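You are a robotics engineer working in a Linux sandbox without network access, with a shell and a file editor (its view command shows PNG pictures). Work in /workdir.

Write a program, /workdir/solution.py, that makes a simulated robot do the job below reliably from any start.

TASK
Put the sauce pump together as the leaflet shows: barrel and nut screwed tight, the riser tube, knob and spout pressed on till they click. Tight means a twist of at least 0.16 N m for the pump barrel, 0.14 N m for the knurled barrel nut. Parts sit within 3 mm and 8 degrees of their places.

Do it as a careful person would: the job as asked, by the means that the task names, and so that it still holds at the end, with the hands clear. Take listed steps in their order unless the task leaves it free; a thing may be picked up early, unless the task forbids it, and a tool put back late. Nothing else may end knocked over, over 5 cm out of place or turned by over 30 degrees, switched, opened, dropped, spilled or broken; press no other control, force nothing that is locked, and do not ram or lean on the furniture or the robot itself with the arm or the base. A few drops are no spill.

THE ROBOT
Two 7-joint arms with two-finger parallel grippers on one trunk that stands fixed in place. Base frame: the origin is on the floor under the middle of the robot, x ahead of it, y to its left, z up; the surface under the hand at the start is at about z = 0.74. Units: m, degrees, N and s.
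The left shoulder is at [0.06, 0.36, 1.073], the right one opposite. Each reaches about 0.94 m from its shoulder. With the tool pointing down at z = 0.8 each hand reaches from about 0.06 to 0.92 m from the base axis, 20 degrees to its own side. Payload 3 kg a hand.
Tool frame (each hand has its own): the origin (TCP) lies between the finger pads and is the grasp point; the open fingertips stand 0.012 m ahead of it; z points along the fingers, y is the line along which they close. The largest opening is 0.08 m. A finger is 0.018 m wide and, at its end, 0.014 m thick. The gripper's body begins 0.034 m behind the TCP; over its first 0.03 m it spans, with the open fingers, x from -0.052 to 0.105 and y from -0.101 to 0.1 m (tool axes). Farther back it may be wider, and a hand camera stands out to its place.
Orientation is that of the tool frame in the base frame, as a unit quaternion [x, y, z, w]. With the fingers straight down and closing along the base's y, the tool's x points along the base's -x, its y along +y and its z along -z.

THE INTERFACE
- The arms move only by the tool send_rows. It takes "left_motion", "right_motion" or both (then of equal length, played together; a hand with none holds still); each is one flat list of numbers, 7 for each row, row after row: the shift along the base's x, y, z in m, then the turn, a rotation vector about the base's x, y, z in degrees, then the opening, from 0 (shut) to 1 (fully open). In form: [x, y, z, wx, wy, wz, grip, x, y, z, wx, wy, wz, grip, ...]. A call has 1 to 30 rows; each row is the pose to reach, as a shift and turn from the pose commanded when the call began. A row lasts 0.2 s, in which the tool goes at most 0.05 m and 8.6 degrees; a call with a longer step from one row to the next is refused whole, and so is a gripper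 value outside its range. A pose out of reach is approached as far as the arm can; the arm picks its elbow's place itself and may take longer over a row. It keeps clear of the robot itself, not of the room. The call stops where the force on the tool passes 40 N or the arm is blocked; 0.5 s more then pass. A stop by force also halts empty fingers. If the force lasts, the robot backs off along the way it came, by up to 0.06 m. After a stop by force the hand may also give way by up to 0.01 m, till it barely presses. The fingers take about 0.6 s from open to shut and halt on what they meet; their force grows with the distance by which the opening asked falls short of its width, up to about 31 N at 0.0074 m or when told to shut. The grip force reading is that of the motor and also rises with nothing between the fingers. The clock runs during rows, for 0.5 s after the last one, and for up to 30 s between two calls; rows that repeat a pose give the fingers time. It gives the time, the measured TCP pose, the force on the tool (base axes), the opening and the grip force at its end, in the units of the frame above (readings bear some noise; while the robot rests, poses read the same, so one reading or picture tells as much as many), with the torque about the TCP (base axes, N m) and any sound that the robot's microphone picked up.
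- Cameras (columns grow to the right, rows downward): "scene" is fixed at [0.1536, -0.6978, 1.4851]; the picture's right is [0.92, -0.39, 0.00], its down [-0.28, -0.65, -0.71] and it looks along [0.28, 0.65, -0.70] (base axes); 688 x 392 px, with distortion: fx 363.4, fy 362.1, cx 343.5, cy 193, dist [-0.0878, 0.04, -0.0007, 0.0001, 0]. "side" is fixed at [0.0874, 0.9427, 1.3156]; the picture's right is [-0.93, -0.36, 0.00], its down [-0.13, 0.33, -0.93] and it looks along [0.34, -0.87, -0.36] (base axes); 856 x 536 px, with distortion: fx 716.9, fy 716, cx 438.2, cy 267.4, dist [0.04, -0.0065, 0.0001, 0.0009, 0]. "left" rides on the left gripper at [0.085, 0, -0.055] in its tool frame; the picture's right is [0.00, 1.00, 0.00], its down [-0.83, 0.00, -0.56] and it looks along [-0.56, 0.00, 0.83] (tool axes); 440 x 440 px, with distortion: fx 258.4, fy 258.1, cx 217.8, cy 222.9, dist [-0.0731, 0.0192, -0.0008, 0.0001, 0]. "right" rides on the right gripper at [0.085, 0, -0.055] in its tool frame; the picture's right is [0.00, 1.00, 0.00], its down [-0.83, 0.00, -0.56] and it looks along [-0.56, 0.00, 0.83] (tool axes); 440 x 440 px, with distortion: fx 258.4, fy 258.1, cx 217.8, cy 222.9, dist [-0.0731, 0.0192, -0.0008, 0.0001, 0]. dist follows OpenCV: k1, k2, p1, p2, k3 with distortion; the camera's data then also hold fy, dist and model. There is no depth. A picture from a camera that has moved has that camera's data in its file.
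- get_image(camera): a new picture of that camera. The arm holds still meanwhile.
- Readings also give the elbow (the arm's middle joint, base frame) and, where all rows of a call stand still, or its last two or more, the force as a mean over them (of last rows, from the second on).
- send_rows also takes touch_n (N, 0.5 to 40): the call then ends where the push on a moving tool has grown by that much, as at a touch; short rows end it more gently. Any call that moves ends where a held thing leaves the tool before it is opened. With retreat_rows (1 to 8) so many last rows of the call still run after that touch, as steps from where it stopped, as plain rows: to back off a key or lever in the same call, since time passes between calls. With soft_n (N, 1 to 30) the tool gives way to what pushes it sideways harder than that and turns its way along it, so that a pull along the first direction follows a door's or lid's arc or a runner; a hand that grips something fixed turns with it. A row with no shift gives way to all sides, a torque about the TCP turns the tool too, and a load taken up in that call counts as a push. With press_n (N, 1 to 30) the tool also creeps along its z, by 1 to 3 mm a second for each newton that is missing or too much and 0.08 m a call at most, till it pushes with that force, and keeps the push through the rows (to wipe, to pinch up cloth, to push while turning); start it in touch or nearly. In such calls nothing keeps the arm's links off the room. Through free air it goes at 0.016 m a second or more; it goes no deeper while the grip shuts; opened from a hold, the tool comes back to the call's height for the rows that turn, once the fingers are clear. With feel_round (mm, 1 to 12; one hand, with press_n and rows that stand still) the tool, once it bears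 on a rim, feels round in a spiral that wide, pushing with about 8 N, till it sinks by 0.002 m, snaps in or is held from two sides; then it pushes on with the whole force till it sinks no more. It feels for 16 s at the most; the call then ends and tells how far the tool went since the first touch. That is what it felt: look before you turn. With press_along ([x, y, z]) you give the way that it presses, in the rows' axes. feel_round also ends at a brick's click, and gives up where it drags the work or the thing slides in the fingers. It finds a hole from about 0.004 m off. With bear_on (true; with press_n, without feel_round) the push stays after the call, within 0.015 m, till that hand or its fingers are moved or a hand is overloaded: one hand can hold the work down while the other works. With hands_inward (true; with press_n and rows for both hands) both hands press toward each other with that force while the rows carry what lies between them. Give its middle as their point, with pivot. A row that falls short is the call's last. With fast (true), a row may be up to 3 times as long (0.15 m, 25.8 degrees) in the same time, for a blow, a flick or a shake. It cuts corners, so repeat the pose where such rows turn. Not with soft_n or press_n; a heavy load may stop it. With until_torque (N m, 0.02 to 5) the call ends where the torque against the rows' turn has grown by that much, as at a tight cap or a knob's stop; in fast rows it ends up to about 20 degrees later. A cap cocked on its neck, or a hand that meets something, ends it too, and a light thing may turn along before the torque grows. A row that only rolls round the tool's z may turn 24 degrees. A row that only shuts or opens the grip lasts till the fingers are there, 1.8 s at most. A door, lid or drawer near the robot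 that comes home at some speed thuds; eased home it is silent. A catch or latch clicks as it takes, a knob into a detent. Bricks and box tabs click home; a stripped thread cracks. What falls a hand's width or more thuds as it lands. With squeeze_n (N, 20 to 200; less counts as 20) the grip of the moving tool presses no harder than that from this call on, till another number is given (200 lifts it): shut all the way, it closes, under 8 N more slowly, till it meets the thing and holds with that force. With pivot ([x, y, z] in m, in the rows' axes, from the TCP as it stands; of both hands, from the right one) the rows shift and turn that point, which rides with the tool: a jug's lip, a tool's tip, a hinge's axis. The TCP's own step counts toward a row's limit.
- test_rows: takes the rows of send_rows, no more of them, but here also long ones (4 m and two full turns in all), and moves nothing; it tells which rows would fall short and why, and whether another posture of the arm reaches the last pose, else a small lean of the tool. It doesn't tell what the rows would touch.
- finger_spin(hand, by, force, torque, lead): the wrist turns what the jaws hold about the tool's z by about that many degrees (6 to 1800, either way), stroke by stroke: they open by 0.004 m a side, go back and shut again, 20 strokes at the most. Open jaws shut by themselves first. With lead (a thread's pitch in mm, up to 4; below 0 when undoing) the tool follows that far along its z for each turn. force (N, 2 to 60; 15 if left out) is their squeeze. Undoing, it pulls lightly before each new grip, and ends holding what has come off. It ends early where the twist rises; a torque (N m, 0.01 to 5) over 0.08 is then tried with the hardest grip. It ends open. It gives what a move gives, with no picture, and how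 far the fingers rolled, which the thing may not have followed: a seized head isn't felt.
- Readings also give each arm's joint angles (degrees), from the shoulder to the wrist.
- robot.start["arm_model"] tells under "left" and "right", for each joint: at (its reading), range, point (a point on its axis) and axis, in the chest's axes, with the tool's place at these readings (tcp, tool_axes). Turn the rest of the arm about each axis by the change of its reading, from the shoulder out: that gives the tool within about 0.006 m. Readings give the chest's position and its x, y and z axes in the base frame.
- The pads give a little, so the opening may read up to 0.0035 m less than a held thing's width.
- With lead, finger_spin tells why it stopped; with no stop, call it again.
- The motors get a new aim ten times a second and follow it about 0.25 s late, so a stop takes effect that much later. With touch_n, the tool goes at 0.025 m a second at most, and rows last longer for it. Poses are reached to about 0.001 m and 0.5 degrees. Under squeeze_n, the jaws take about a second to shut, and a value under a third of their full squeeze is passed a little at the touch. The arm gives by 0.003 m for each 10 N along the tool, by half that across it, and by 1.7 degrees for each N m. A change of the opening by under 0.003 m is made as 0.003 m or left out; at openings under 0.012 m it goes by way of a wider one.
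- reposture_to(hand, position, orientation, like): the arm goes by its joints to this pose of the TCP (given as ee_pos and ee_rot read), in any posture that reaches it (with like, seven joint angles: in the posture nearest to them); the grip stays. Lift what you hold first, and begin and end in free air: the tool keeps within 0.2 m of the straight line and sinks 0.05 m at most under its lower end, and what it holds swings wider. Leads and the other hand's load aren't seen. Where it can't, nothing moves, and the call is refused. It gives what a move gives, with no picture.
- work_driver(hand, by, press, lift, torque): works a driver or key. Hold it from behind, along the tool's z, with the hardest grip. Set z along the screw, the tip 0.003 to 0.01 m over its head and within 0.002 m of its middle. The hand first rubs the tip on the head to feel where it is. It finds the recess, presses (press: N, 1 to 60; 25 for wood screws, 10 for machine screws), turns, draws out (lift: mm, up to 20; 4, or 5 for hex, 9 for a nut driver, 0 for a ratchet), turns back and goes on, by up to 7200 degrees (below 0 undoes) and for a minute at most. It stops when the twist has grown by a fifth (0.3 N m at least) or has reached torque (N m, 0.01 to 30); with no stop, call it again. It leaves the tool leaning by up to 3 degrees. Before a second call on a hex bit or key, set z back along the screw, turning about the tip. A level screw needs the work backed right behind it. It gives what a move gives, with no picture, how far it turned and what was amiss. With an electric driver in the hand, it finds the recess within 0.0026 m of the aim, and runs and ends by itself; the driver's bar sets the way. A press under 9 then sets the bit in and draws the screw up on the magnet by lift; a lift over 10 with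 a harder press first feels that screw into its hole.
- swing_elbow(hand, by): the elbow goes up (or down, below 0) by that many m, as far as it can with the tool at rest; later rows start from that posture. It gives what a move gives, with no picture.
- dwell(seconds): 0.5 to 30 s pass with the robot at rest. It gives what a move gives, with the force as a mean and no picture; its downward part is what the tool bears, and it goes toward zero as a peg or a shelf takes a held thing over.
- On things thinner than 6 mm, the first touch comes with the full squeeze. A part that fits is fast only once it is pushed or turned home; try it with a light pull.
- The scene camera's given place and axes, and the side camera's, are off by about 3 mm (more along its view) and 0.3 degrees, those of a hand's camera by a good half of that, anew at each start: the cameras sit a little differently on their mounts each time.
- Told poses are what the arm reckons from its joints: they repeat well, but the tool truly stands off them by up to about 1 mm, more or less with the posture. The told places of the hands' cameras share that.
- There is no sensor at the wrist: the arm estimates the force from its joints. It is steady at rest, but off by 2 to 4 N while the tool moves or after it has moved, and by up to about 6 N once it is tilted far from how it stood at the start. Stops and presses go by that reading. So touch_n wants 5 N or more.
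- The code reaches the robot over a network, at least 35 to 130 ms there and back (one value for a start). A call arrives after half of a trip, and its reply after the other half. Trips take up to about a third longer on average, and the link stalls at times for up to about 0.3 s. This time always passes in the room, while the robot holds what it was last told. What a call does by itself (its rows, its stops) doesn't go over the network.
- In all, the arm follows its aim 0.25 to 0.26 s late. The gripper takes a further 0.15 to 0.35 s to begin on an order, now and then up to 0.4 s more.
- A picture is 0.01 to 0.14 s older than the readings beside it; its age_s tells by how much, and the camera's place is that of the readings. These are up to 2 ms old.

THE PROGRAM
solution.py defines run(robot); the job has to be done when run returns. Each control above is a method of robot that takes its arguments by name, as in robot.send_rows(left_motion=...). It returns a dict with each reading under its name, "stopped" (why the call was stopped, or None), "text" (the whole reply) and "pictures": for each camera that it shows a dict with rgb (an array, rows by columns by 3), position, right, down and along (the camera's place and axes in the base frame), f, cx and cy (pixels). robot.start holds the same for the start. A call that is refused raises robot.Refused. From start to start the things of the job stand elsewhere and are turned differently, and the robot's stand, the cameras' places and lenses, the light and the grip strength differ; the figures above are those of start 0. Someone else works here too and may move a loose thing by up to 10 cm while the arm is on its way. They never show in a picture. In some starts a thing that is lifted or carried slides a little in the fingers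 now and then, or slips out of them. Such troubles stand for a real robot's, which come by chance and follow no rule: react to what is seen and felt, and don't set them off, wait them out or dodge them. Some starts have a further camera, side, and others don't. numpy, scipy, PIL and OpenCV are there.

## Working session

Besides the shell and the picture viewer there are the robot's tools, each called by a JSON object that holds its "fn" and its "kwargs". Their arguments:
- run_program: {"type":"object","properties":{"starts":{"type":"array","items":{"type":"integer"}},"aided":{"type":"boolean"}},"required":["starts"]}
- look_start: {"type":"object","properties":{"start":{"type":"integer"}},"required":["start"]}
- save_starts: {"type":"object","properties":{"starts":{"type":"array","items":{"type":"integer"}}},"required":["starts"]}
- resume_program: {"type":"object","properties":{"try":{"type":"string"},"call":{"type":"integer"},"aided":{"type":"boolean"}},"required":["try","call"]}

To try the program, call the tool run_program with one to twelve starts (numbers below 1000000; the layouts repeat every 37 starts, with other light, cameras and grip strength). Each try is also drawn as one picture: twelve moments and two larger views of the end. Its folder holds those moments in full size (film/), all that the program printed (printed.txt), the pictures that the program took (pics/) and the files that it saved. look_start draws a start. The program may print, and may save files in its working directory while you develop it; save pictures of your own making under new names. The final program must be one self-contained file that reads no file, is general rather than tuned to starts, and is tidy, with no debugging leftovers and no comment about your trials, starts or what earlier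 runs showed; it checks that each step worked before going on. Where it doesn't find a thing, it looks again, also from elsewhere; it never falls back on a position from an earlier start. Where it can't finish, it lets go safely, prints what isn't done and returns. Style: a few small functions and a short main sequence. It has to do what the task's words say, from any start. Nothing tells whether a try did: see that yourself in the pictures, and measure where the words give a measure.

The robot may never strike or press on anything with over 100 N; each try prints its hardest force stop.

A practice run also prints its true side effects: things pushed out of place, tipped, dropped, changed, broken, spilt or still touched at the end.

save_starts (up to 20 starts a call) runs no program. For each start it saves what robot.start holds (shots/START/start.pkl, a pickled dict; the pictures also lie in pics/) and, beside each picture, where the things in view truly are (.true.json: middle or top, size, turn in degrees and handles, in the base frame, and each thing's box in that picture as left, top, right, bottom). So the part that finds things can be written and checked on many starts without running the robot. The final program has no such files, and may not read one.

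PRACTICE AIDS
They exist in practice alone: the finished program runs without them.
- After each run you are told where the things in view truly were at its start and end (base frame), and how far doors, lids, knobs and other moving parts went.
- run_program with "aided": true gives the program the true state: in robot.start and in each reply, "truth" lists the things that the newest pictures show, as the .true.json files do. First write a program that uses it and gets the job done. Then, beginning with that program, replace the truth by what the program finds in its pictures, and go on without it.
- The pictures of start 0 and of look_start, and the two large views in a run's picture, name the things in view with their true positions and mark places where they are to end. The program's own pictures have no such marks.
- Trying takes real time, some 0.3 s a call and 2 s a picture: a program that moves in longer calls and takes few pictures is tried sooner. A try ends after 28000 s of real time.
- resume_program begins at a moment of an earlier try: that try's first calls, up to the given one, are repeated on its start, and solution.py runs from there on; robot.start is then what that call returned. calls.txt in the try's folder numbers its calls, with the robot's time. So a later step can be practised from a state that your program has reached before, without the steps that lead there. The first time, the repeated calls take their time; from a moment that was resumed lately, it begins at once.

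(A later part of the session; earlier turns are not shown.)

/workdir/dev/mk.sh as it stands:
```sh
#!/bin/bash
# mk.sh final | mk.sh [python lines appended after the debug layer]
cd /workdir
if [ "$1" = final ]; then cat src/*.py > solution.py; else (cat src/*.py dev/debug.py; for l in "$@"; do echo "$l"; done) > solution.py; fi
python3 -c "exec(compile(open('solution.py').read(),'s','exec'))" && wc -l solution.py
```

```bash
cd /workdir && cat src/60_grasps.py src/70_steps.py src/90_main.py
```

```text
# ---------------------------------------------------------------- choosing grasps
# A handle is a round stretch of a part that the jaws can close on (or open into). The tool may spin round it, be pitched
# from along it to across it, stand back from it, and roll to pinch it by its faces. Only a final grasp, from the part's
# top end, can set it in; the others serve to hand it over or to get it out of a tight spot.

Handle = collections.namedtuple("Handle", "frame width pitches backs spins inside rolls cost", defaults=(None, None, (0,), 0))
Grasp = collections.namedtuple("Grasp", "pose frame width ready shut final cost")
ALONG, ACROSS = (0, 15, -15), (90, -90, 72, -72, 108, -108)
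ANYHOW = (*ALONG, 30, -30, 42, -42, 54, -54, *ACROSS, 150, -150, 180)
STANDOFF = 0.04


def up_by(millimetres, y=0):
    return shift(0, y * MM, millimetres * MM)


def along_shank(heights, width, backs, frame=np.eye(4)):
    """Handles for taking a long part across, the first being the best."""
    return [Handle(frame @ up_by(z), width, ACROSS, backs, cost=0.4 * index) for index, z in enumerate(heights)]


HANDLES = {
    "large ball": [Handle(up_by(11), 22, (0,), (8,))],
    "small ball": [Handle(up_by(8), 16, (0,), (8,))],
    "seal": [Handle(up_by(5), 3, (0,), (12,), inside=(0, 7))],
    "barrel": [Handle(up_by(81), 40, ALONG, (7.5,)), *along_shank((35, 20, 50), 40, (0, 4))],
    "riser": [Handle(up_by(112), 22, ALONG, (0,)), *along_shank((55, 42, 30, 63, 18, 93, 105), 22, (1, 4, 7.5)),
              Handle(up_by(77.75), 3.5, (90,), (23.3,), rolls=(90, -90), cost=5)],
    "lid": [Handle(up_by(8, -29), 70.5, (0,), (8,), (90, 270), (60, 80))],
    "spring": [Handle(up_by(44), 31.5, ALONG, (6,)), *along_shank((15, 27), 31.5, (0, 4))],
    "plunger": [Handle(up_by(85), 13.6, ALONG, (3,)), *along_shank((45, 30, 60, 80), 13.6, (2, 5, 8))],
    "nut": [Handle(up_by(9), 49.6, ANYHOW, (7, 9))],
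    "yellow collar": [Handle(up_by(6), 29.4, ANYHOW, (8.5, 10.5))],
    "green collar": [Handle(up_by(6), 29.4, ANYHOW, (8.5, 10.5))],
    "knob": [Handle(up_by(9), 37.5, ANYHOW, (8, 10))],
    "spout": [Handle(up_by(18), 23.6, ALONG, (7,), (0, 180, 12, -12, 168, 192)),
              *along_shank((50, 40, 30), 11.2, (4, 6.5, 9), up_by(20.1) @ shift(x=-11 * MM) @ turn(y=-82)),
              Handle(up_by(4), 23.6, ACROSS, (3, 7), (90, 270, 70, 250, 110, 290), cost=4)],
}


def grasps_of(name, pose):
    """All grasps of a part that lies in that pose, in the part's frame."""
    for handle in HANDLES[name]:
        spins = handle.spins or np.degrees(np.arctan2(*(pose @ handle.frame)[2, 1::-1])) + np.arange(0, 360, 15)
        openings = [handle.inside] if handle.inside else [(handle.width + room, 0) for room in (16, 7)]
        for spin, pitch, roll in itertools.product(spins, handle.pitches, handle.rolls):
            frame, final = handle.frame @ turn(z=spin), abs(pitch) < 60
            tool, cost = frame @ turn(y=-pitch) @ DOWN @ turn(z=roll), handle.cost + (abs(pitch) / 10 if final else 7 + abs(abs(pitch) - 90) / 40)
            for back, (ready, shut) in itertools.product(handle.backs, openings):
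                tight = (back - handle.backs[0]) / 3 + 1.5 * (ready < openings[0][0])
                yield Grasp(tool @ up_by(-back), frame, handle.width * MM, ready * MM, shut * MM, final, cost + tight)


def loose_opening(grasp):
    """The opening that lets the part go."""
    return grasp.ready if grasp.shut else grasp.width + 6 * MM


def standing_off(tool, distance=STANDOFF):
    return tool @ shift(z=-distance)


def cheapest(options, count, extra=lambda *option: 0):
    """The cheapest of the options (cost, hand, tool pose, ...), leaving out those much like a cheaper one.
    An extra cost is worked out only for those that come into question."""
    queue, taken = sorted((option[0], index, False) for index, option in enumerate(options)), []
    while queue and queue[0][0] < np.inf and len(taken) < count:
        cost, index, complete = heapq.heappop(queue)
        hand, tool, *rest = options[index][1:]
        if any(hand is other and apart(tool, like) < 8 * MM and turn_between(tool, like) < 12 for other, like in taken):
            continue
        if complete:
            taken.append((hand, tool))
            yield hand, tool, *rest
        else:
            heapq.heappush(queue, (cost + extra(hand, tool, *rest), index, True))


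def setting_in(name, place, hold):
    """The tool's pose at the end of setting a part in, before any turning."""
    tool = shift(z=THREAD_LENGTH * (name in SCREWED)) @ place @ inverse(hold)
    return shift(z=max(0, place[2, 3] + (PLACES[name].lowest - PLACES[name].z) * MM - tool[2, 3])) @ tool


def hovering(scene, name, tool, hold):
    """That pose raised till the part is just over its mate."""
    return shift(z=top_of(*mate_of(scene, name)) + 12 * MM - (tool @ hold)[2, 3]) @ tool


def settings(hand, name, grasp, hold):
    """The ways to set the part in, the easiest first: the hand, the tool's pose and the part's turn about its own axis."""
    scene, options = hand.scene, []
    for spin in [turn(z=spin) for spin in range(0, 1 if name in KEYED else 360, 15)]:
        tool = setting_in(name, scene.place(name) @ spin, hold)
        options.append((hand.strain(tool), hand, tool, spin))
    opening, bodies = max(loose_opening(grasp), grasp.width), scene.bodies(name)
    return cheapest(options, 12, lambda _, tool, spin: crowding(tool, opening, bodies) + hand.effort(hovering(scene, name, tool, hold), tool) / 2)


def meetings(giver, name, held, hold):
    """The giver's poses and the taker's grasps for handing a part over, the easiest first."""
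    taker, giving, options = giver.other, [(PALM + fingers(held.ready), np.eye(4))], []
    for grasp in grasps_of(name, hold):
        taken = hold @ grasp.pose
        cost = grasp.cost + crowding(taken, grasp.ready, giving) if grasp.cost < 1.6 else np.inf
        if cost == np.inf or name in KEYED and not any(settings(taker, name, grasp, inverse(grasp.pose))):
            continue
        for slew, spin in itertools.product((0, 30, -30), range(0, 360, 20)):
            toward = carry(turn(z=slew), (0, -giver.sign, 0))
            pose = turn(*toward * spin) @ swing(UP - taken[:3, 2], toward)
            if max(pose[2, 2], (pose @ taken)[2, 2]) < 0.1:
                lowest = min(carry(tool, PALM_SKIN[::10])[:, 2].min() for tool in (pose, pose @ taken))
                pose = shift(0.58, 0, giver.scene.level() - min(lowest, -0.08)) @ pose
                askew = sum(abs(tool[0, 2] - 0.15) for tool in (pose, pose @ taken))
                options.append((cost + giver.strain(pose) + taker.strain(pose @ taken) + 2 * askew, taker, pose @ taken, pose, grasp))
    for _, tool, pose, grasp in cheapest(options, 30):
        if giver.effort(pose, standing_off(pose, 0.08)) + taker.effort(standing_off(tool, 0.1), tool) < np.inf:
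            yield pose, grasp


def choose_pick(cell, name):
    """The hand, tool pose and grasp for picking a part up; if possible so that it can then be set in or handed over."""
    scene, options, makeshifts = cell.scene, [], []
    found, bodies = scene.poses[name], scene.bodies(name)
    for pose in [found] + [found @ about(middle_of(SHAPES[name]), DOWN)] * (name in ALIKE_AT_BOTH_ENDS):
        for grasp in grasps_of(name, pose):
            tool = pose @ grasp.pose
            if tool[2, 2] < -0.64:
                options += [(grasp.cost + hand.strain(tool) + 4 * (hand is not cell.nearer(tool[:3, 3])), hand, tool, grasp) for hand in cell.hands]
    for hand, tool, grasp in cheapest(options, 40, lambda _, tool, grasp: crowding(tool, grasp.ready, bodies)):
        if crowding(standing_off(tool), grasp.ready, bodies) + hand.effort(standing_off(tool), tool, shift(z=0.1) @ tool) < np.inf:
            if any((settings if grasp.final else meetings)(hand, name, grasp, inverse(grasp.pose))):
                return hand, tool, grasp
            makeshifts.append((hand, tool, grasp))
    if not makeshifts:
        raise Trouble(f"there is no way to grasp the {name}")
    return makeshifts[0]


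def strokes_ahead(stroke):
    """The poses that try out a stroke: from standing off, and twice forth and back."""
    return standing_off(stroke[0]), *(stroke[::3] + stroke[::-3]) * 2


def choose_stroke(cell, name, opening):
    """A hand and the tool poses of a long and easy stroke that turns a screwed part clockwise."""
    place, bodies, options = shift(z=THREAD_LENGTH / 2) @ cell.scene.place(name), cell.scene.bodies(name), []
    grips = [up_by(91) @ DOWN] if name == "barrel" else [up_by(15) @ turn(y=pitch) @ DOWN @ up_by(-6) for pitch in (44, -44)]
    for hand, grip in itertools.product(cell.hands, grips):
        tools = [place @ turn(z=-STROKE_STEP * index) @ grip for index in range(360 // STROKE_STEP)]
        costs = [crowding(tool, opening, bodies) + hand.strain(tool) for tool in tools]
        for count, first in itertools.product((36, 24, 18, 12), range(0, len(tools), 3)):
            arc = np.arange(first, first + count) % len(tools)
            stroke = [shift(z=-THREAD_PITCH * step / len(tools)) @ tools[index] for step, index in enumerate(arc)]
            options.append((np.take(costs, arc).mean() + 60 / count, hand, stroke[0], stroke))
    for hand, _, stroke in cheapest(options, 1, lambda hand, _, stroke: hand.effort(*strokes_ahead(stroke))):
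        return hand, stroke
    raise Trouble(f"there is no way to turn the {name}")


# ---------------------------------------------------------------- handling parts

def take(hand, name, tool, grasp):
    """Goes in from standing off, and grips."""
    hand.settle(standing_off(tool, 0.025))
    sink = 3 * MM * (name == "seal")
    left = hand.creep(standing_off(tool, -sink))
    if left < sink + 2.5 * MM:
        hand.jaws(grasp.shut)
        if hand.grips() and abs(hand.read("gripper_width") - grasp.width) < 3 * MM:
            hand.part, hand.grasp = name, grasp
            hand.hold = shift(*(inverse(hand.pose) @ tool)[:3, 3] * (1, 0, 1)) @ inverse(grasp.pose)
            return
    width = hand.read("gripper_width")
    hand.jaws(grasp.ready)
    hand.creep(standing_off(tool))
    raise Trouble(f"the {hand.side} hand missed the {name}: {left / MM:.0f} mm short, {width / MM:.0f} mm open")


def measure_hold(hand, picture):
    """Fits the held part to a picture of the hand's own camera."""
    if hand.part not in (*BALLS, "seal"):
        pose = hand.pose @ hand.hold
        slack = leeway(1.5, 1.5, 1, 4) * (1, 0.1, 1, 0.1, 1, 1)
        slid = [pose, *(hand.pose @ shift(x * MM, 0, z * MM) @ hand.hold for x, z in ((5, 0), (-5, 0), (0, 5), (0, -5), (0, 10)))]
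        fits = [fit(SHAPES[hand.part], guess, [picture], slack, reaches=COARSE[2:], pivot=guess @ hand.grasp.frame) for guess in slid]
        fitted, share = max(fits, key=lambda found: found[1] * (1.2 if found is fits[0] else 1))
        if share > 0.2:
            hand.hold = inverse(hand.pose) @ fitted


def pick(cell, name):
    """Finds a part and lifts it; gives the hand that holds it."""
    scene, pictures = cell.scene, locate(cell, name)
    hand, tool, grasp = choose_pick(cell, name)
    if name == "lid":
        study(cell, hand)
    hand.opening = grasp.ready
    cell.use(hand).travel(standing_off(tool), tool)
    before, picture = scene.poses[name], hand.look()
    pose = scene.refine(name, before, [*pictures, picture])[0]
    correction = carry(pose @ inverse(before), tool[:3, 3]) - tool[:3, 3]
    if scene.refine(name, pose, [picture])[1] < GLIMPSED or np.linalg.norm(correction) > 5 * MM:
        raise Trouble(f"the {name} is not where it was")
    take(hand, name, shift(*correction) @ tool, grasp)
    del scene.poses[name]
    hand.move(shift(z=0.05) @ hand.aim, step=0.01)
    measure_hold(hand, hand.look())
    return hand


def meet(cell, giver):
    """Holds the part out where the other hand can reach it; gives that hand's grasp."""
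    for pose, grasp in meetings(cell.use(giver), giver.part, giver.grasp, giver.hold):
        if giver.arrives(pose, standing_off(pose, 0.08)):
            return grasp
    name = giver.part
    put_down(cell, giver)
    raise Trouble(f"the {name} can't be handed over as it is held")


def hand_over(cell, giver):
    """Passes the part to the other hand, which takes it from its top end."""
    name, taker = giver.part, giver.other
    grasp = meet(cell, giver)
    measure_hold(giver, giver.look())
    held = giver.pose @ giver.hold
    taker.opening = grasp.ready
    taker.travel(standing_off(held @ grasp.pose, 0.1), held @ grasp.pose)
    taker.move(standing_off(held @ grasp.pose))
    seen = fit(SHAPES[name], held, [taker.look()], leeway(1.5, 1.5, 1, 1), giver.bodies()[:1], COARSE[2:])[0]
    try:
        take(taker, name, seen @ grasp.pose, grasp)
    except Trouble:
        taker.move(standing_off(taker.aim, 0.06))
        raise
    giver.release(giver.grasp.ready)
    giver.move(standing_off(giver.aim, 0.08))
    measure_hold(cell.use(taker), taker.look())
    return taker


def put_down(cell, hand):
    """Stands or lays what the hand holds on the freest spot of its board."""
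    scene, name, skin = cell.scene, cell.use(hand).part, hand.skin()
    axis = (DOWN @ hand.hold @ hand.grasp.frame)[:3, 2]
    level = swing(axis, axis * (1, 1, 0) if abs(axis[2]) < 0.5 else axis * UP) @ DOWN
    level[2, 3] = 13 * MM - carry(level, skin)[:, 2].min()
    spots = carry(scene.poses[list(BOARDS)[hand.sign < 0]], list(itertools.product(np.linspace(-0.09, 0.06, 6), np.linspace(-0.06, 0.06, 5), [0])))
    taken = cKDTree(np.vstack([carry(pose, skin_of(solids, 10 * MM)) for solids, pose in scene.screens() if solids]))
    tool = max((shift(*spot) @ turn(z=hand.easy_yaw(spot) + roll) @ level for spot in spots for roll in (0, 45, -45, 90, -90)),
               key=lambda tool: taken.query(carry(tool, skin[::3]))[0].min())
    hand.travel(shift(z=0.03) @ tool, tool)
    hand.creep(shift(z=-0.02) @ tool)
    scene.poses[name] = hand.pose @ hand.hold
    hand.release(hand.grasp.ready)
    hand.move(shift(z=0.05) @ hand.aim)


def lower(hand, name, goal):
    """Lowers the part to the goal, feeling for the way in where it lands on a rim; tells whether it got there."""
    beyond = 0 if PLACES[name].lowest else 5 * MM
    for feeling in (True, False):
        left = hand.creep(shift(z=goal[2, 3] - beyond - hand.aim[2, 3]) @ hand.aim) - beyond
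        if left > 3.5 * MM and feeling:
            hand.follow([hand.aim] * 3, press_n=10, feel_round=3, press_along=[0, 0, -1])
        if hand.pose[2, 3] - goal[2, 3] < 3.5 * MM:
            return not beyond or left > -4 * MM
    return False


def press(hand, clicks):
    """Pushes the held part down till one more click has been heard; tells whether it has."""
    rest = hand.read("contact_force")[2]
    for _ in range(12):
        if hand.link.clicks > clicks or hand.read("contact_force")[2] > rest + 31:
            break
        hand.follow([shift(z=-1.2 * MM) @ hand.aim] * 2)
    hand.follow([shift(z=hand.pose[2, 3] - hand.aim[2, 3]) @ hand.aim] * 2)
    return hand.link.clicks > clicks


def set_in(cell, hand):
    """Carries the held part to the assembly, sets it in and lets go."""
    scene, name, clicks = cell.scene, hand.part, cell.link.clicks
    for _, tool, spin in settings(cell.use(hand), name, hand.grasp, hand.hold):
        if hand.arrives(hovering(scene, name, tool, hand.hold), tool):
            break
    else:
        put_down(cell, hand)
        raise Trouble(f"the {name} can't be set in as it is held")
    picture = hand.look()
    measure_hold(hand, picture)
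    if name != "lid" and not measure_block(scene, [picture], [(SHAPES[name], hand.pose @ hand.hold)]):
        raise Trouble("the block is not where it was")
    goal = setting_in(name, scene.place(name) @ spin, hand.hold)
    above = hovering(scene, name, goal, hand.hold)
    hand.settle(above)
    if not lower(hand, name, goal) or name in PRESSED and not press(hand, clicks):
        height = hand.pose[2, 3] - goal[2, 3]
        hand.creep(shift(z=above[2, 3] - hand.aim[2, 3]) @ hand.aim)
        raise Trouble(f"the {name} did not go home; it stayed {height / MM:.0f} mm above its place")
    hand.release(loose_opening(hand.grasp))
    scene.poses[name] = scene.place(name)
    hand.move(shift(z=0.03) @ hand.aim, step=0.015)


def push_home(cell, name):
    """Presses on a part that stands loose in its place, with the shut fingertips."""
    scene, hand = cell.scene, cell.active
    top = np.r_[scene.place(name)[:2, 3], top_of(SHAPES[name], scene.place(name)) + 12 * MM]
    tool = min((tool_at(*top, yaw=yaw) for yaw in range(0, 360, 15)), key=lambda tool: hand.strain(tool) + crowding(tool, 0, scene.bodies(name)))
    hand.opening = 0
    hand.travel(standing_off(tool, 0.02))
    hand.creep(shift(z=-4 * MM) @ tool)
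    clicked = press(hand, cell.link.clicks)
    hand.move(standing_off(tool, 0.02))
    if not clicked:
        raise Trouble(f"the {name} did not click")


def turn_once(hand, stroke, opening, axis):
    """Grips, turns along the stroke and comes back open; gives the twist that the part took at the end."""
    hand.jaws(0)
    gripped = hand.grips()
    if gripped and hand.follow(stroke[1:-2], until_torque=0.3):
        hand.follow([about(axis, turn(z=-degrees)) @ hand.aim for degrees in (2, 4, 6, 8, 10, 12, 12)])
    loaded = hand.read("wrist_torque")[2]
    hand.jaws(opening)
    twist = loaded - hand.read("wrist_torque")[2]
    nearest = np.argmin([turn_between(pose, hand.aim) for pose in stroke])
    hand.follow(lines(hand.aim, stroke[nearest]) + stroke[nearest::-1])
    return twist * gripped


def screw(cell, name):
    """Turns a part clockwise, stroke by stroke, till it takes a firm twist. An arm that drifts toward its limits begins anew."""
    degrees_left, twist, opening = 1.6 * 360 * THREAD_LENGTH / THREAD_PITCH, 0, (HANDLES[name][0].width + 9) * MM
    while twist < FIRM_TWIST and degrees_left > 0:
        hand, stroke = choose_stroke(cell, name, opening)
        cell.use(hand).opening = opening
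        hand.travel(*strokes_ahead(stroke))
        if hand.creep(stroke[0]) > 3 * MM:
            raise Trouble(f"something is in the way at the {name}")
        while twist < FIRM_TWIST and degrees_left > 0:
            twist = turn_once(hand, stroke, opening, cell.scene.place(name)[:3, 3])
            degrees_left -= STROKE_STEP * (len(stroke) - 3)
            if hand.arm.trace(hand.joints, stroke + stroke[::-1])[1][0] == np.inf:
                break
        hand.move(standing_off(hand.aim))
    if twist < FIRM_TWIST:
        raise Trouble(f"the {name} did not get tight")


# ---------------------------------------------------------------- the job

def bring(cell, name):
    """Gets a part into its place, from wherever it is."""
    hand = next((hand for hand in cell.hands if hand.part), None)
    if hand or "block" not in cell.scene.poses:
        study(cell, hand.other if hand else cell.active)
    hand = hand or pick(cell, name)
    set_in(cell, hand if hand.grasp.final else hand_over(cell, hand))


def lies_in_place(cell, name):
    """Whether a part that was let go or lost over the assembly has landed in its place."""
    scene, point = cell.scene, cell.scene.last_known(name)
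    near = point is not None and "block" in scene.poses and np.hypot(*(point - scene.place(name)[:3, 3])[:2]) < 0.03
    return near and height_in_place(cell, name) is not None


def install(cell, name):
    """Does one step of the leaflet, and tries again where something goes wrong."""
    scene, clicks = cell.scene, cell.link.clicks
    for attempt in range(TRIES):
        try:
            if attempt:
                cell.stand_back()
            if not lies_in_place(cell, name):
                bring(cell, name)
            if name in SCREWED:
                screw(cell, name)
            if name in PRESSED and cell.link.clicks == clicks:
                push_home(cell, name)
            height = height_in_place(cell, name)
            if height is not None and abs(height) < 3 * MM:
                scene.mounted[name] = inverse(scene.poses["block"]) @ scene.place(name)
                scene.poses.pop(name, None)
                return
            raise Trouble(f"the {name} is not seen in its place")
        except Trouble as trouble:
            print(f"Trying again: {trouble}.")
            cell.active.failures.append(cell.active.aim)
    raise Trouble(f"the {name} is not in its place after {TRIES} tries")


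def clear_away(cell):
    for hand in sorted(cell.hands, key=lambda hand: bool(hand.part)):
        try:
            if hand.part:
                put_down(cell, hand)
            hand.park()
        except Trouble as trouble:
            print(f"While clearing away: {trouble}.")


def run(robot):
    cell = Cell(robot)
    try:
        survey(cell)
        for name in PLACES:
            install(cell, name)
        print("The pump is assembled.")
    except Trouble as trouble:
        print(f"Stopped: {trouble}. Not done:", ", ".join(name for name in PLACES if name not in cell.scene.mounted))
    clear_away(cell)
```

```bash
cd /workdir && cat dev/debug.py dev/ev.py dev/sub.py
```

```text
# ======== development only
import pickle, time, traceback, os
TN={'block':'valve block','large ball':'large valve ball','small ball':'small valve ball','seal':'barrel seal','barrel':'pump barrel','riser':'riser tube','lid':'pump lid','spring':'return spring','plunger':'plunger','nut':'knurled barrel nut','knob':'plunger knob','spout':'sauce spout','yellow collar':'portion collar','green collar':'portion collar'}
class D: repo=0; n=0; truth=[]; events=[]; log=None; cell=None; clock=0; t0=time.time(); depth=0
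def say(*a):
    D.log.write(f'[{D.n} {D.clock:.0f}s {time.time()-D.t0:.0f}r] '+' '.join(str(np.round(x,2)) if isinstance(x,(float,np.ndarray,np.floating)) else str(x) for x in a)+'\n'); D.log.flush()
def vs(n,P):
    if P is None: return 'none'
    c=carry(P,middle_of(SHAPES[n])); l=[t for t in D.truth if t['name']==TN[n]]
    if not l: return f'at {c.round(3)}'
    t=min(l,key=lambda t:np.linalg.norm(c-t['centre']))
    return f"err {((c-t['centre'])*1000).round(1)} tilt {angle(P[:3,2],UP):.1f}/{t['tilt']}"+(f" yaw {wrapped(heading(P)-t['yaw']-90):.1f}" if n in('block','lid') else '')
def event(kind,name,pics,**k):
    s=D.cell.scene
    D.events.append(dict(kind=kind,name=name,n=D.n,pics=[(*p.tag,p.pose.copy()) for p in pics],poses=dict(s.poses),mounted=dict(s.mounted),truth=D.truth,**k))
_call=Link.call
def call(self,control,**a):
    D.n+=1; r=_call(self,control,**a); D.clock=self.readings['clock']
    if r.get('truth'):
        names={t['name'] for t in r['truth']}; D.truth=[t for t in D.truth if t['name'] not in names]+r['truth']
    if control=='test_rows':
        if 'every row' not in r['text']: say('   test:',r['text'][:130].replace('\n',' | '))
    elif control!='get_image':
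        extra=[l[:170] for l in r['text'].split('\n') if (not l.startswith(('left','right','chest','clock','stops so far','hardest press')) or 'out of reach' in l) and 'changed by as much' not in l]
        if control=='reposture_to':
            d=np.abs(np.subtract(r[a['hand']+'_joint angles'],a['like'])).max(); D.repo+=1
            if d>8: say('   reposture off',a['hand'],np.round(a['like']),r[a['hand']+'_joint angles'])
        for sd in HANDS:
            if abs(r[sd+'_elbow'][1])>0.48 or abs(r[sd+'_joint angles'][2])>60: say('   POSTURE',sd,r[sd+'_joint angles'],r[sd+'_elbow'])
        if extra: say('   reply:',extra)
    return r
Link.call=call
def wrap(owner,fname,after,before=None):
    f=getattr(owner,fname) if owner else globals()[fname]
    def g(*a,**k):
        b=before(*a,**k) if before else None
        r=f(*a,**k); after(r,b,*a,**k); return r
    setattr(owner,fname,g) if owner else globals().__setitem__(fname,g)
def _look(r,b,h): r.tag=(D.n,h.side,h.read('gripper_width'),h.pose)
wrap(Hand,'look',_look)
def _find(r,b,s,n,pics,c,span): say(' find',n,span,'share',float(r[1]),vs(n,r[0])); event('find',n,pics,centre=c,span=span,result=r)
wrap(Scene,'find',_find)
_fit=fit
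def fit(solids,guess,pictures,*a,**k):
    r=_fit(solids,guess,pictures,*a,**k); who=traceback.extract_stack(limit=2)[0].name
    if who in('measure_block','hand_over'):
        n=next((n for n in TN if SHAPES[n] is solids),'block')
        say('  fit',who,n,'share',float(r[1]),'moved',(r[0]-guess)[:3,3]*1000,vs(n,r[0])); event(who,n,pictures,guess=guess,result=r,pivot=k.get('pivot'))
    return r
def _hold(r,b,h,p):
    if h.part in(*BALLS,'seal'): return
    P=h.pose@h.hold; say('  hold',h.part,'share',float(agreement(SHAPES[h.part],P,[p])),'moved(tool)',(carry(h.hold,h.grasp.frame[:3,3])-carry(b,h.grasp.frame[:3,3]))*1000,'turned',float(angle(b[:3,2],h.hold[:3,2])),vs(h.part,P)); event('measure_hold',h.part,[p],guess=h.pose@b,result=(P,0),pivot=h.pose@b@h.grasp.frame)
wrap(None,'measure_hold',_hold,lambda h,p:h.hold)
_best=best_fit
def best_fit(solids,guesses,pictures,*a,**k):
    r=_best(solids,guesses,pictures,*a,**k); who=traceback.extract_stack(limit=2)[0].name
    if who=='height_in_place':
        n=next(n for n in TN if SHAPES[n] is solids); say('  sits',n,'share',float(r[1]),'off',(r[0]-guesses[0])[:3,3]*1000,vs(n,r[0])); event(who,n,pictures,result=r,guess=guesses[0])
    if who=='find_leaflet': say('  leaflet',float(r[1]))
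    return r
_refine=Scene.refine
def refine(s,n,guess,pics,*a):
    r=_refine(s,n,guess,pics,*a); who=traceback.extract_stack(limit=2)[0].name
    if who!='find': say('  refine',who,n,len(pics),'share',float(r[1]),vs(n,r[0])); event('refine',n,pics,guess=guess,result=r)
    return r
Scene.refine=refine
def att(h,T): return f'{h.side} {T[:3,3].round(3)} lean {rotation_vector(swing(-UP,T[:3,2]))[:2].round()} yaw {heading(swing(T[:3,2],-UP)@T@DOWN):.0f}'
wrap(None,'choose_pick',lambda r,b,c,n:say(' pick',n,att(r[0],r[1]),'final' if r[2].final else 'PASS','cost',float(r[2].cost),'crowd',float(crowding(r[1],r[2].ready,c.scene.bodies(n)))))
wrap(None,'choose_stroke',lambda r,b,c,n,o:say(' stroke',n,att(r[0],r[1][0]),len(r[1]),'camz',float(r[1][0][2,0]),r[0].arm.posture(*strokes_ahead(r[1]))[0].round()))
wrap(None,'lower',lambda r,b,h,n,g:say('  lowered',r,att(h,g),[round(q) for q in h.read('joint angles')]))
wrap(None,'meet',lambda r,b,c,g:say(' meeting',att(g,g.pose),att(g.other,g.pose@g.hold@r.pose),r.cost))
wrap(Hand,'creep',lambda r,b,h,g:say('  creep left',float(r*1000),'z',float(h.pose[2,3]*1000),'calls',D.n-b,'F',h.read('contact_force')),lambda *a:D.n)
wrap(Hand,'jaws',lambda r,b,h,o:say('  jaws',float(o*1000),'->',round(h.read('gripper_width')*1000,1),'Mz',b,h.read('wrist_torque')[2]),lambda h,o:h.read('wrist_torque')[2])
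wrap(None,'press',lambda r,b,h,c:say('  press',r,'z',float(h.pose[2,3]*1000)))
wrap(Hand,'calibrate',lambda r,b,h,p:say(' lens',(h.lens-CAMERA[:3,3])*1000))
def _pre_install(c,n):
    say('==',n); pickle.dump(dict(poses=c.scene.poses,mounted=c.scene.mounted,hands=[(h.lens,h.opening) for h in c.hands]),open(f'state_{D.n}.pkl','wb'))
def _post_install(r,b,c,n): say(' done',n,vs(n,c.scene.place(n)))
wrap(None,'install',_post_install,_pre_install)
_print=print
def print(*a): _print(*a); say('!!',*a)
_Cell=Cell
def Cell(robot):
    D.cell=_Cell(robot); return D.cell
RESUME=None; ONLY=None
_survey=survey
def survey(cell):
    if not RESUME: return _survey(cell)
    st=pickle.load(open(f'/workdir/runs/{RESUME[0]}/state_{RESUME[1]}.pkl','rb')); D.n=RESUME[1]
    cell.scene.poses,cell.scene.mounted=st['poses'],st['mounted']
    for h,v in zip(cell.hands,st['hands']): h.lens,h.opening=v
_install=install
def install(c,n):
    if n not in c.scene.mounted and (not ONLY or n in ONLY): _install(c,n)
_run=run
def run(robot):
    D.log=open('log.txt','w'); D.n=0; D.events=[]; D.truth=robot.start.get('truth') or []; D.t0=time.time()
    try: _run(robot)
    finally:
        say('end; repostures',D.repo); pickle.dump(D.events,open('events.pkl','wb'))
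import os,glob,pickle,json,sys
os.environ['OMP_NUM_THREADS']='1'; os.environ['OPENBLAS_NUM_THREADS']='1'
from PIL import Image
exec(compile(''.join(open(f).read() for f in sorted(glob.glob('/workdir/src/*.py'))),'src','exec'))
np.set_printoptions(suppress=True,linewidth=200)
TN={'block':'valve block','large ball':'large valve ball','small ball':'small valve ball','seal':'barrel seal','barrel':'pump barrel','riser':'riser tube','lid':'pump lid','spring':'return spring','plunger':'plunger','nut':'knurled barrel nut','knob':'plunger knob','spout':'sauce spout','yellow collar':'portion collar','green collar':'portion collar'}
def events(run): return pickle.load(open(f'/workdir/runs/{run}/events.pkl','rb'))
_files={}
def picfile(run,n,side):
    if run not in _files:
        calls=[l.split() for l in open(f'/workdir/runs/{run}/calls.txt') if l[0].isdigit()]
        ns=[int(c[0]) for c in calls if c[-1]=='get_image']
        fs=sorted((f for f in glob.glob(f'/workdir/runs/{run}/pics/*.png') if int(os.path.basename(f).split('_')[0])>0),key=lambda f:int(os.path.basename(f).split('_')[0]))
        _files[run]=dict(zip(ns,fs)) if len(ns)==len(fs) else print('mismatch',len(ns),len(fs))
    return _files[run][n]
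def pic(run,tag):
    n,side,width,tool,cam=tag; f=picfile(run,n,side); d=json.load(open(f[:-4]+'.json')); d['rgb']=np.array(Image.open(f).convert('RGB'))
    return Picture(d,cam,[(fingers(width,1.5),tool)])
def scene_of(e):
    s=Scene(); s.poses=dict(e['poses']); s.mounted=dict(e['mounted']); return s
def vs(n,P,truth):
    if P is None: return 'none'
    c=carry(P,middle_of(SHAPES[n])); l=[t for t in truth if t['name']==TN[n]]
    if not l: return f'at {c.round(3)}'
    t=min(l,key=lambda t:np.linalg.norm(c-t['centre']))
    return f"err {((c-t['centre'])*1000).round(1)} tilt {angle(P[:3,2],UP):.1f}/{t['tilt']}"
def draw(p,bodies,z=1,crop=None,colours=((255,0,0),(0,255,0),(0,128,255))):
    im=cv2.resize(p.image.astype(np.uint8),None,fx=z,fy=z,interpolation=cv2.INTER_CUBIC)
    for k,(solids,pose) in enumerate(bodies):
        for u,v in p.project(p.edges_of(solids,pose)[:,:3]): cv2.circle(im,(int((u+.5)*z),int((v+.5)*z)),1 if z>1 else 0,colours[k%3],-1)
    if crop is not None:
        c,r=crop; u,v=((p.project(np.array(c))+.5)*z).astype(int); r=int(r*z); im=np.pad(im,((r,r),(r,r),(0,0))); u=np.clip(u,0,440*z-1); v=np.clip(v,0,440*z-1); im=im[v:v+2*r,u:u+2*r]
    return im
def sheet(ims,cols,name='/workdir/v.png'):
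    ims=ims+[ims[0]*0]*(-len(ims)%cols); Image.fromarray(np.vstack([np.hstack(ims[i:i+cols]) for i in range(0,len(ims),cols)])).save(name)
class FakeRobot:
    """kinematics only"""
    Refused=ValueError
    def __init__(s):
        s.start=pickle.load(open('/workdir/shots/0/start.pkl','rb')); s.r=dict(s.start); s.arms={h:Arm(s.start,h) for h in HANDS}
        s.q={h:np.array([s.start[h+'_joint angles']]) for h in HANDS}; s.cmd={h:s.arms[h].tools(s.q[h])[0] for h in HANDS}; s.log=[]; s.t=0
    def reply(s,h,text=''):
        T=s.cmd[h]; s.r.update({h+'_ee_pos':T[:3,3],h+'_ee_rot':Rotation.from_matrix(T[:3,:3]).as_quat(),h+'_joint angles':s.q[h][0],'stopped':None,'text':text}); return dict(s.r)
    def send_rows(s,**a):
        h=[h for h in HANDS if h+'_motion' in a][0]; rows=np.reshape(a[h+'_motion'],(-1,7)); T0=s.cmd[h]; s.t+=0.5+0.2*len(rows)
        for r in rows:
            T=shift(*r[:3])@about(T0[:3,3],turn(*r[3:6]))@T0; s.q[h],c=s.arms[h].solve(T,s.q[h])
            if c[0]==np.inf: s.log.append(('awkward',h,s.q[h][0].round(),round(apart(s.arms[h].tools(s.q[h])[0],T)*1000)))
        s.cmd[h]=T; s.r[h+'_gripper_width']=max(rows[-1,6]*OPEN,s.held.get(h,0)); return s.reply(h)
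    held={}
    def reposture_to(s,hand,position,orientation,like):
        s.q[hand]=np.array([like]); s.cmd[hand]=poses_at([position],[Rotation.from_quat(orientation).as_rotvec()])[0]; s.t+=3; s.log.append(('repo',hand)); return s.reply(hand)
def add_room(s):
    s.poses['table']=s.poses['wall']=s.poses['lid board']
_scene_of=scene_of
def scene_of(e):
    s=_scene_of(e); add_room(s); return s
def cell_of(e):
    c=Cell(FakeRobot()); c.scene.poses.update(e['poses']); c.scene.mounted.update(e['mounted']); add_room(c.scene)
    return c
def att(h,T): return f'{h.side[0]} {T[:3,3].round(2)} lean {rotation_vector(swing(-UP,T[:3,2]))[:2].round()}'
def sub(f,*pairs):
    p='/workdir/src/'+f if '/' not in f else '/workdir/'+f; s=open(p).read()
    for a,b in pairs:
        if isinstance(a,tuple):
            i=s.index(a[0]); j=s.index(a[1],i) if a[1] else len(s); s=s[:i]+b+s[j:]
        else:
            assert s.count(a)==1,(f,a,s.count(a)); s=s.replace(a,b)
    open(p,'w').write(s)
```

```bash
cd /workdir && rm -rf src_bak2 && cp -r src src_bak2 && dev/mk.sh
```

```text
1759 solution.py
```

{"fn": "run_program", "kwargs": {"starts": [4,8,17,28], "aided": true}}

```text
start 4: the program ran to its end; ended at 856 s after 375 calls; force stops 0; side effects: sp yellow is still touched; picture: runs/030_start4/film.png
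truly, at the start (base frame, m): valve block middle [0.638, -0.059, 0.764], turned -74.0 degrees; large valve ball middle [0.54, 0.165, 0.771], turned -90.0 degrees; small valve ball middle [0.54, 0.095, 0.767], turned -90.0 degrees; barrel seal middle [0.545, 0.233, 0.764], turned -90.0 degrees; pump lid middle [0.755, -0.275, 0.772], turned -90.0 degrees; return spring middle [0.598, 0.145, 0.78], turned -108.0 degrees; plunger middle [0.68, 0.155, 0.807], turned 121.0 degrees; portion collar middle [0.492, -0.278, 0.754], turned 96.0 degrees; portion collar middle [0.658, -0.302, 0.759], turned 177.0 degrees; pump barrel middle [0.755, 0.225, 0.798], turned -90.0 degrees; riser tube middle [0.811, 0.132, 0.767], turned 70.0 degrees; knurled barrel nut middle [0.619, -0.215, 0.762], turned -102.0 degrees; plunger knob middle [0.529, -0.205, 0.765], turned 93.0 degrees; sauce spout middle [0.547, -0.396, 0.758], turned -25.0 degrees; lid board middle [0.655, -0.275, 0.752], turned -90.0 degrees; barrel board middle [0.655, 0.165, 0.757], turned -90.0 degrees
truly, at the end (base frame, m): valve block middle [0.637, -0.059, 0.764], turned -75.0 degrees; large valve ball middle [0.631, -0.036, 0.757], turned -136.0 degrees; small valve ball middle [0.649, -0.099, 0.76], turned -103.0 degrees; barrel seal middle [0.63, -0.036, 0.773], turned -159.0 degrees; pump lid middle [0.638, -0.063, 0.857], turned -75.0 degrees; return spring middle [0.63, -0.036, 0.797], turned -100.0 degrees; plunger middle [0.631, -0.035, 0.879], turned 78.0 degrees; portion collar middle [0.491, -0.277, 0.95], turned 96.0 degrees; portion collar middle [0.658, -0.302, 0.759], turned 177.0 degrees; pump barrel middle [0.631, -0.035, 0.821], turned -75.0 degrees; riser tube middle [0.648, -0.099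, 0.839], turned 22.0 degrees; knurled barrel nut middle [0.631, -0.035, 0.863], turned -109.0 degrees; plunger knob middle [0.529, -0.205, 0.765], turned 93.0 degrees; sauce spout middle [0.547, -0.396, 0.758], turned -25.0 degrees; lid board middle [0.655, -0.275, 0.752], turned -90.0 degrees
Trying again: the robot refused reposture_to: it found no way there; nothing moved.
Trying again: the robot refused reposture_to: it found no way there; nothing moved.
Trying again: the robot refused reposture_to: it found no way there; nothing moved.
Trying again: the robot refused reposture_to: it found no way there; nothing moved.
Trying again: the robot refused reposture_to: it found no way there; nothing moved.
Trying again: the robot refused reposture_to: it found no way there; nothing moved.
Stopped: the yellow collar is not in its place after 6 tries. Not done: yellow collar, green collar, knob, spout
While clearing away: the robot refused reposture_to: it found no way there; nothing moved.

start 8: the program ran to its end; ended at 1096 s after 506 calls; force stops 1, the hardest at 40 N; side effects: none; picture: runs/030_start8/film.png
truly, at the start (base frame, m): valve block middle [0.501, -0.017, 0.764], turned -84.0 degrees; large valve ball middle [0.39, 0.215, 0.771], turned -90.0 degrees; small valve ball middle [0.39, 0.145, 0.767], turned -90.0 degrees; barrel seal middle [0.395, 0.283, 0.764], turned -90.0 degrees; pump lid middle [0.605, -0.225, 0.772], turned -90.0 degrees; return spring middle [0.432, 0.175, 0.78], turned 91.0 degrees; plunger middle [0.326, 0.347, 0.794], turned 1.0 degrees; portion collar middle [0.499, -0.246, 0.759], turned -160.0 degrees; portion collar middle [0.34, -0.241, 0.753], turned 145.0 degrees; pump barrel middle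 [0.605, 0.275, 0.798], turned -90.0 degrees; riser tube middle [0.691, 0.18, 0.755], turned 10.0 degrees; knurled barrel nut middle [0.466, -0.159, 0.762], turned 39.0 degrees; plunger knob middle [0.339, -0.152, 0.76], turned 171.0 degrees; sauce spout middle [0.483, -0.39, 0.749], turned 30.0 degrees; lid board middle [0.505, -0.225, 0.752], turned -90.0 degrees; barrel board middle [0.505, 0.215, 0.757], turned -90.0 degrees
truly, at the end (base frame, m): valve block middle [0.498, -0.018, 0.764], turned -83.0 degrees; large valve ball middle [0.496, 0.005, 0.757], turned -113.0 degrees; small valve ball middle [0.504, -0.06, 0.76], turned -35.0 degrees; barrel seal middle [0.496, 0.006, 0.773], turned -77.0 degrees; pump lid middle [0.5, -0.023, 0.857], turned -83.0 degrees; return spring middle [0.495, 0.006, 0.797], turned 100.0 degrees; plunger middle [0.496, 0.006, 0.879], turned -46.0 degrees; portion collar middle [0.496, 0.006, 0.878], turned -142.0 degrees; portion collar middle [0.496, 0.006, 0.89], turned -111.0 degrees; pump barrel middle [0.495, 0.006, 0.821], turned -99.0 degrees; riser tube middle [0.503, -0.059, 0.839], turned -96.0 degrees; knurled barrel nut middle [0.495, 0.006, 0.863], turned 56.0 degrees; plunger knob middle [0.496, 0.006, 0.935], turned 71.0 degrees; sauce spout middle [0.464, -0.064, 0.914], turned -83.0 degrees; lid board middle [0.505, -0.225, 0.752], turned -90.0 degrees; barrel board middle [0.505, 0.215, 0.757], turned -90.0 degrees
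Trying again: the right arm did not get through: stopped (right hand): the force on the tool passed its limit at 40 N (the readings are from after the stop); the commanded pose is now the measured one.
Trying again: the spout did not go home; it stayed 10 mm above its place.
The pump is assembled.

start 17: the program ran to its end; ended at 1028 s after 476 calls; force stops 0; side effects: none; picture: runs/030_start17/film.png
truly, at the start (base frame, m): valve block middle [0.517, 0.008, 0.764], turned -83.0 degrees; large valve ball middle [0.431, 0.231, 0.771], turned -93.0 degrees; small valve ball middle [0.428, 0.161, 0.767], turned -93.0 degrees; barrel seal middle [0.439, 0.299, 0.764], turned -93.0 degrees; pump lid middle [0.646, -0.226, 0.772], turned -90.0 degrees; return spring middle [0.561, 0.193, 0.78], turned -10.0 degrees; plunger middle [0.434, 0.36, 0.794], turned 140.0 degrees; portion collar middle [0.511, -0.235, 0.759], turned -90.0 degrees; portion collar middle [0.423, -0.252, 0.759], turned 87.0 degrees; pump barrel middle [0.649, 0.281, 0.798], turned -93.0 degrees; riser tube middle [0.643, 0.171, 0.821], turned -93.0 degrees; knurled barrel nut middle [0.537, -0.16, 0.762], turned -90.0 degrees; plunger knob middle [0.442, -0.159, 0.765], turned -90.0 degrees; sauce spout middle [0.554, -0.373, 0.754], turned 52.0 degrees; lid board middle [0.546, -0.225, 0.752], turned -90.0 degrees; sauce pump leaflet middle [0.836, -0.099, 0.873], turned -88.0 degrees
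truly, at the end (base frame, m): valve block middle [0.518, 0.008, 0.764], turned -86.0 degrees; large valve ball middle [0.516, 0.031, 0.757], turned -119.0 degrees; barrel seal middle [0.516, 0.031, 0.773], turned -55.0 degrees; pump lid middle [0.519, 0.003, 0.857], turned -85.0 degrees; return spring middle [0.516, 0.031, 0.797], turned 33.0 degrees; plunger middle [0.516, 0.031, 0.879], turned 115.0 degrees; portion collar middle [0.516, 0.032, 0.878], turned -99.0 degrees; portion collar middle [0.516, 0.031, 0.89], turned 87.0 degrees; pump barrel middle [0.516, 0.032, 0.821], turned -114.0 degrees; riser tube middle [0.521, -0.034, 0.839], turned -114.0 degrees; knurled barrel nut middle [0.516, 0.032, 0.863], turned -98.0 degrees; plunger knob middle [0.516, 0.031, 0.935], turned -93.0 degrees; sauce spout middle [0.481, -0.037, 0.914], turned -85.0 degrees; barrel board middle [0.546, 0.226, 0.757], turned -93.0 degrees; lid board middle [0.546, -0.225, 0.752], turned -90.0 degrees
Trying again: the knob left the right hand.
The pump is assembled.

start 28: the program ran to its end; ended at 1095 s after 494 calls; force stops 0; side effects: none; picture: runs/030_start28/film.png
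truly, at the start (base frame, m): valve block middle [0.56, 0.05, 0.764], turned -103.0 degrees; large valve ball middle [0.44, 0.265, 0.771], turned -90.0 degrees; small valve ball middle [0.44, 0.195, 0.767], turned -90.0 degrees; barrel seal middle [0.445, 0.333, 0.764], turned -90.0 degrees; pump lid middle [0.655, -0.175, 0.772], turned -90.0 degrees; return spring middle [0.582, 0.219, 0.78], turned 166.0 degrees; plunger middle [0.421, 0.464, 0.751], turned 171.0 degrees; portion collar middle [0.548, -0.201, 0.759], turned 41.0 degrees; portion collar middle [0.492, -0.186, 0.759], turned 69.0 degrees; pump barrel middle [0.655, 0.325, 0.798], turned -90.0 degrees; riser tube middle [0.655, 0.215, 0.821], turned -90.0 degrees; knurled barrel nut middle [0.518, -0.12, 0.762], turned 89.0 degrees; plunger knob middle [0.45, -0.11, 0.765], turned -90.0 degrees; sauce spout middle [0.594, -0.326, 0.749], turned -49.0 degrees; lid board middle [0.555, -0.175, 0.752], turned -90.0 degrees; sauce pump leaflet middle [0.855, 0.083, 0.873], turned -90.0 degrees
truly, at the end (base frame, m): valve block middle [0.561, 0.05, 0.764], turned -104.0 degrees; large valve ball middle [0.568, 0.073, 0.757], turned -84.0 degrees; small valve ball middle [0.552, 0.009, 0.76], turned -120.0 degrees; barrel seal middle [0.567, 0.073, 0.773], turned -132.0 degrees; pump lid middle [0.561, 0.046, 0.857], turned -104.0 degrees; return spring middle [0.567, 0.073, 0.797], turned 175.0 degrees; plunger middle [0.567, 0.073, 0.879], turned -18.0 degrees; portion collar middle [0.567, 0.074, 0.878], turned 29.0 degrees; portion collar middle [0.567, 0.074, 0.89], turned 70.0 degrees; pump barrel middle [0.567, 0.073, 0.821], turned -106.0 degrees; riser tube middle [0.551, 0.009, 0.839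], turned -112.0 degrees; knurled barrel nut middle [0.567, 0.073, 0.863], turned 81.0 degrees; plunger knob middle [0.567, 0.073, 0.935], turned -51.0 degrees; sauce spout middle [0.513, 0.019, 0.914], turned -104.0 degrees; barrel board middle [0.555, 0.265, 0.757], turned -90.0 degrees
Trying again: the nut is not where it was.
The pump is assembled.
```

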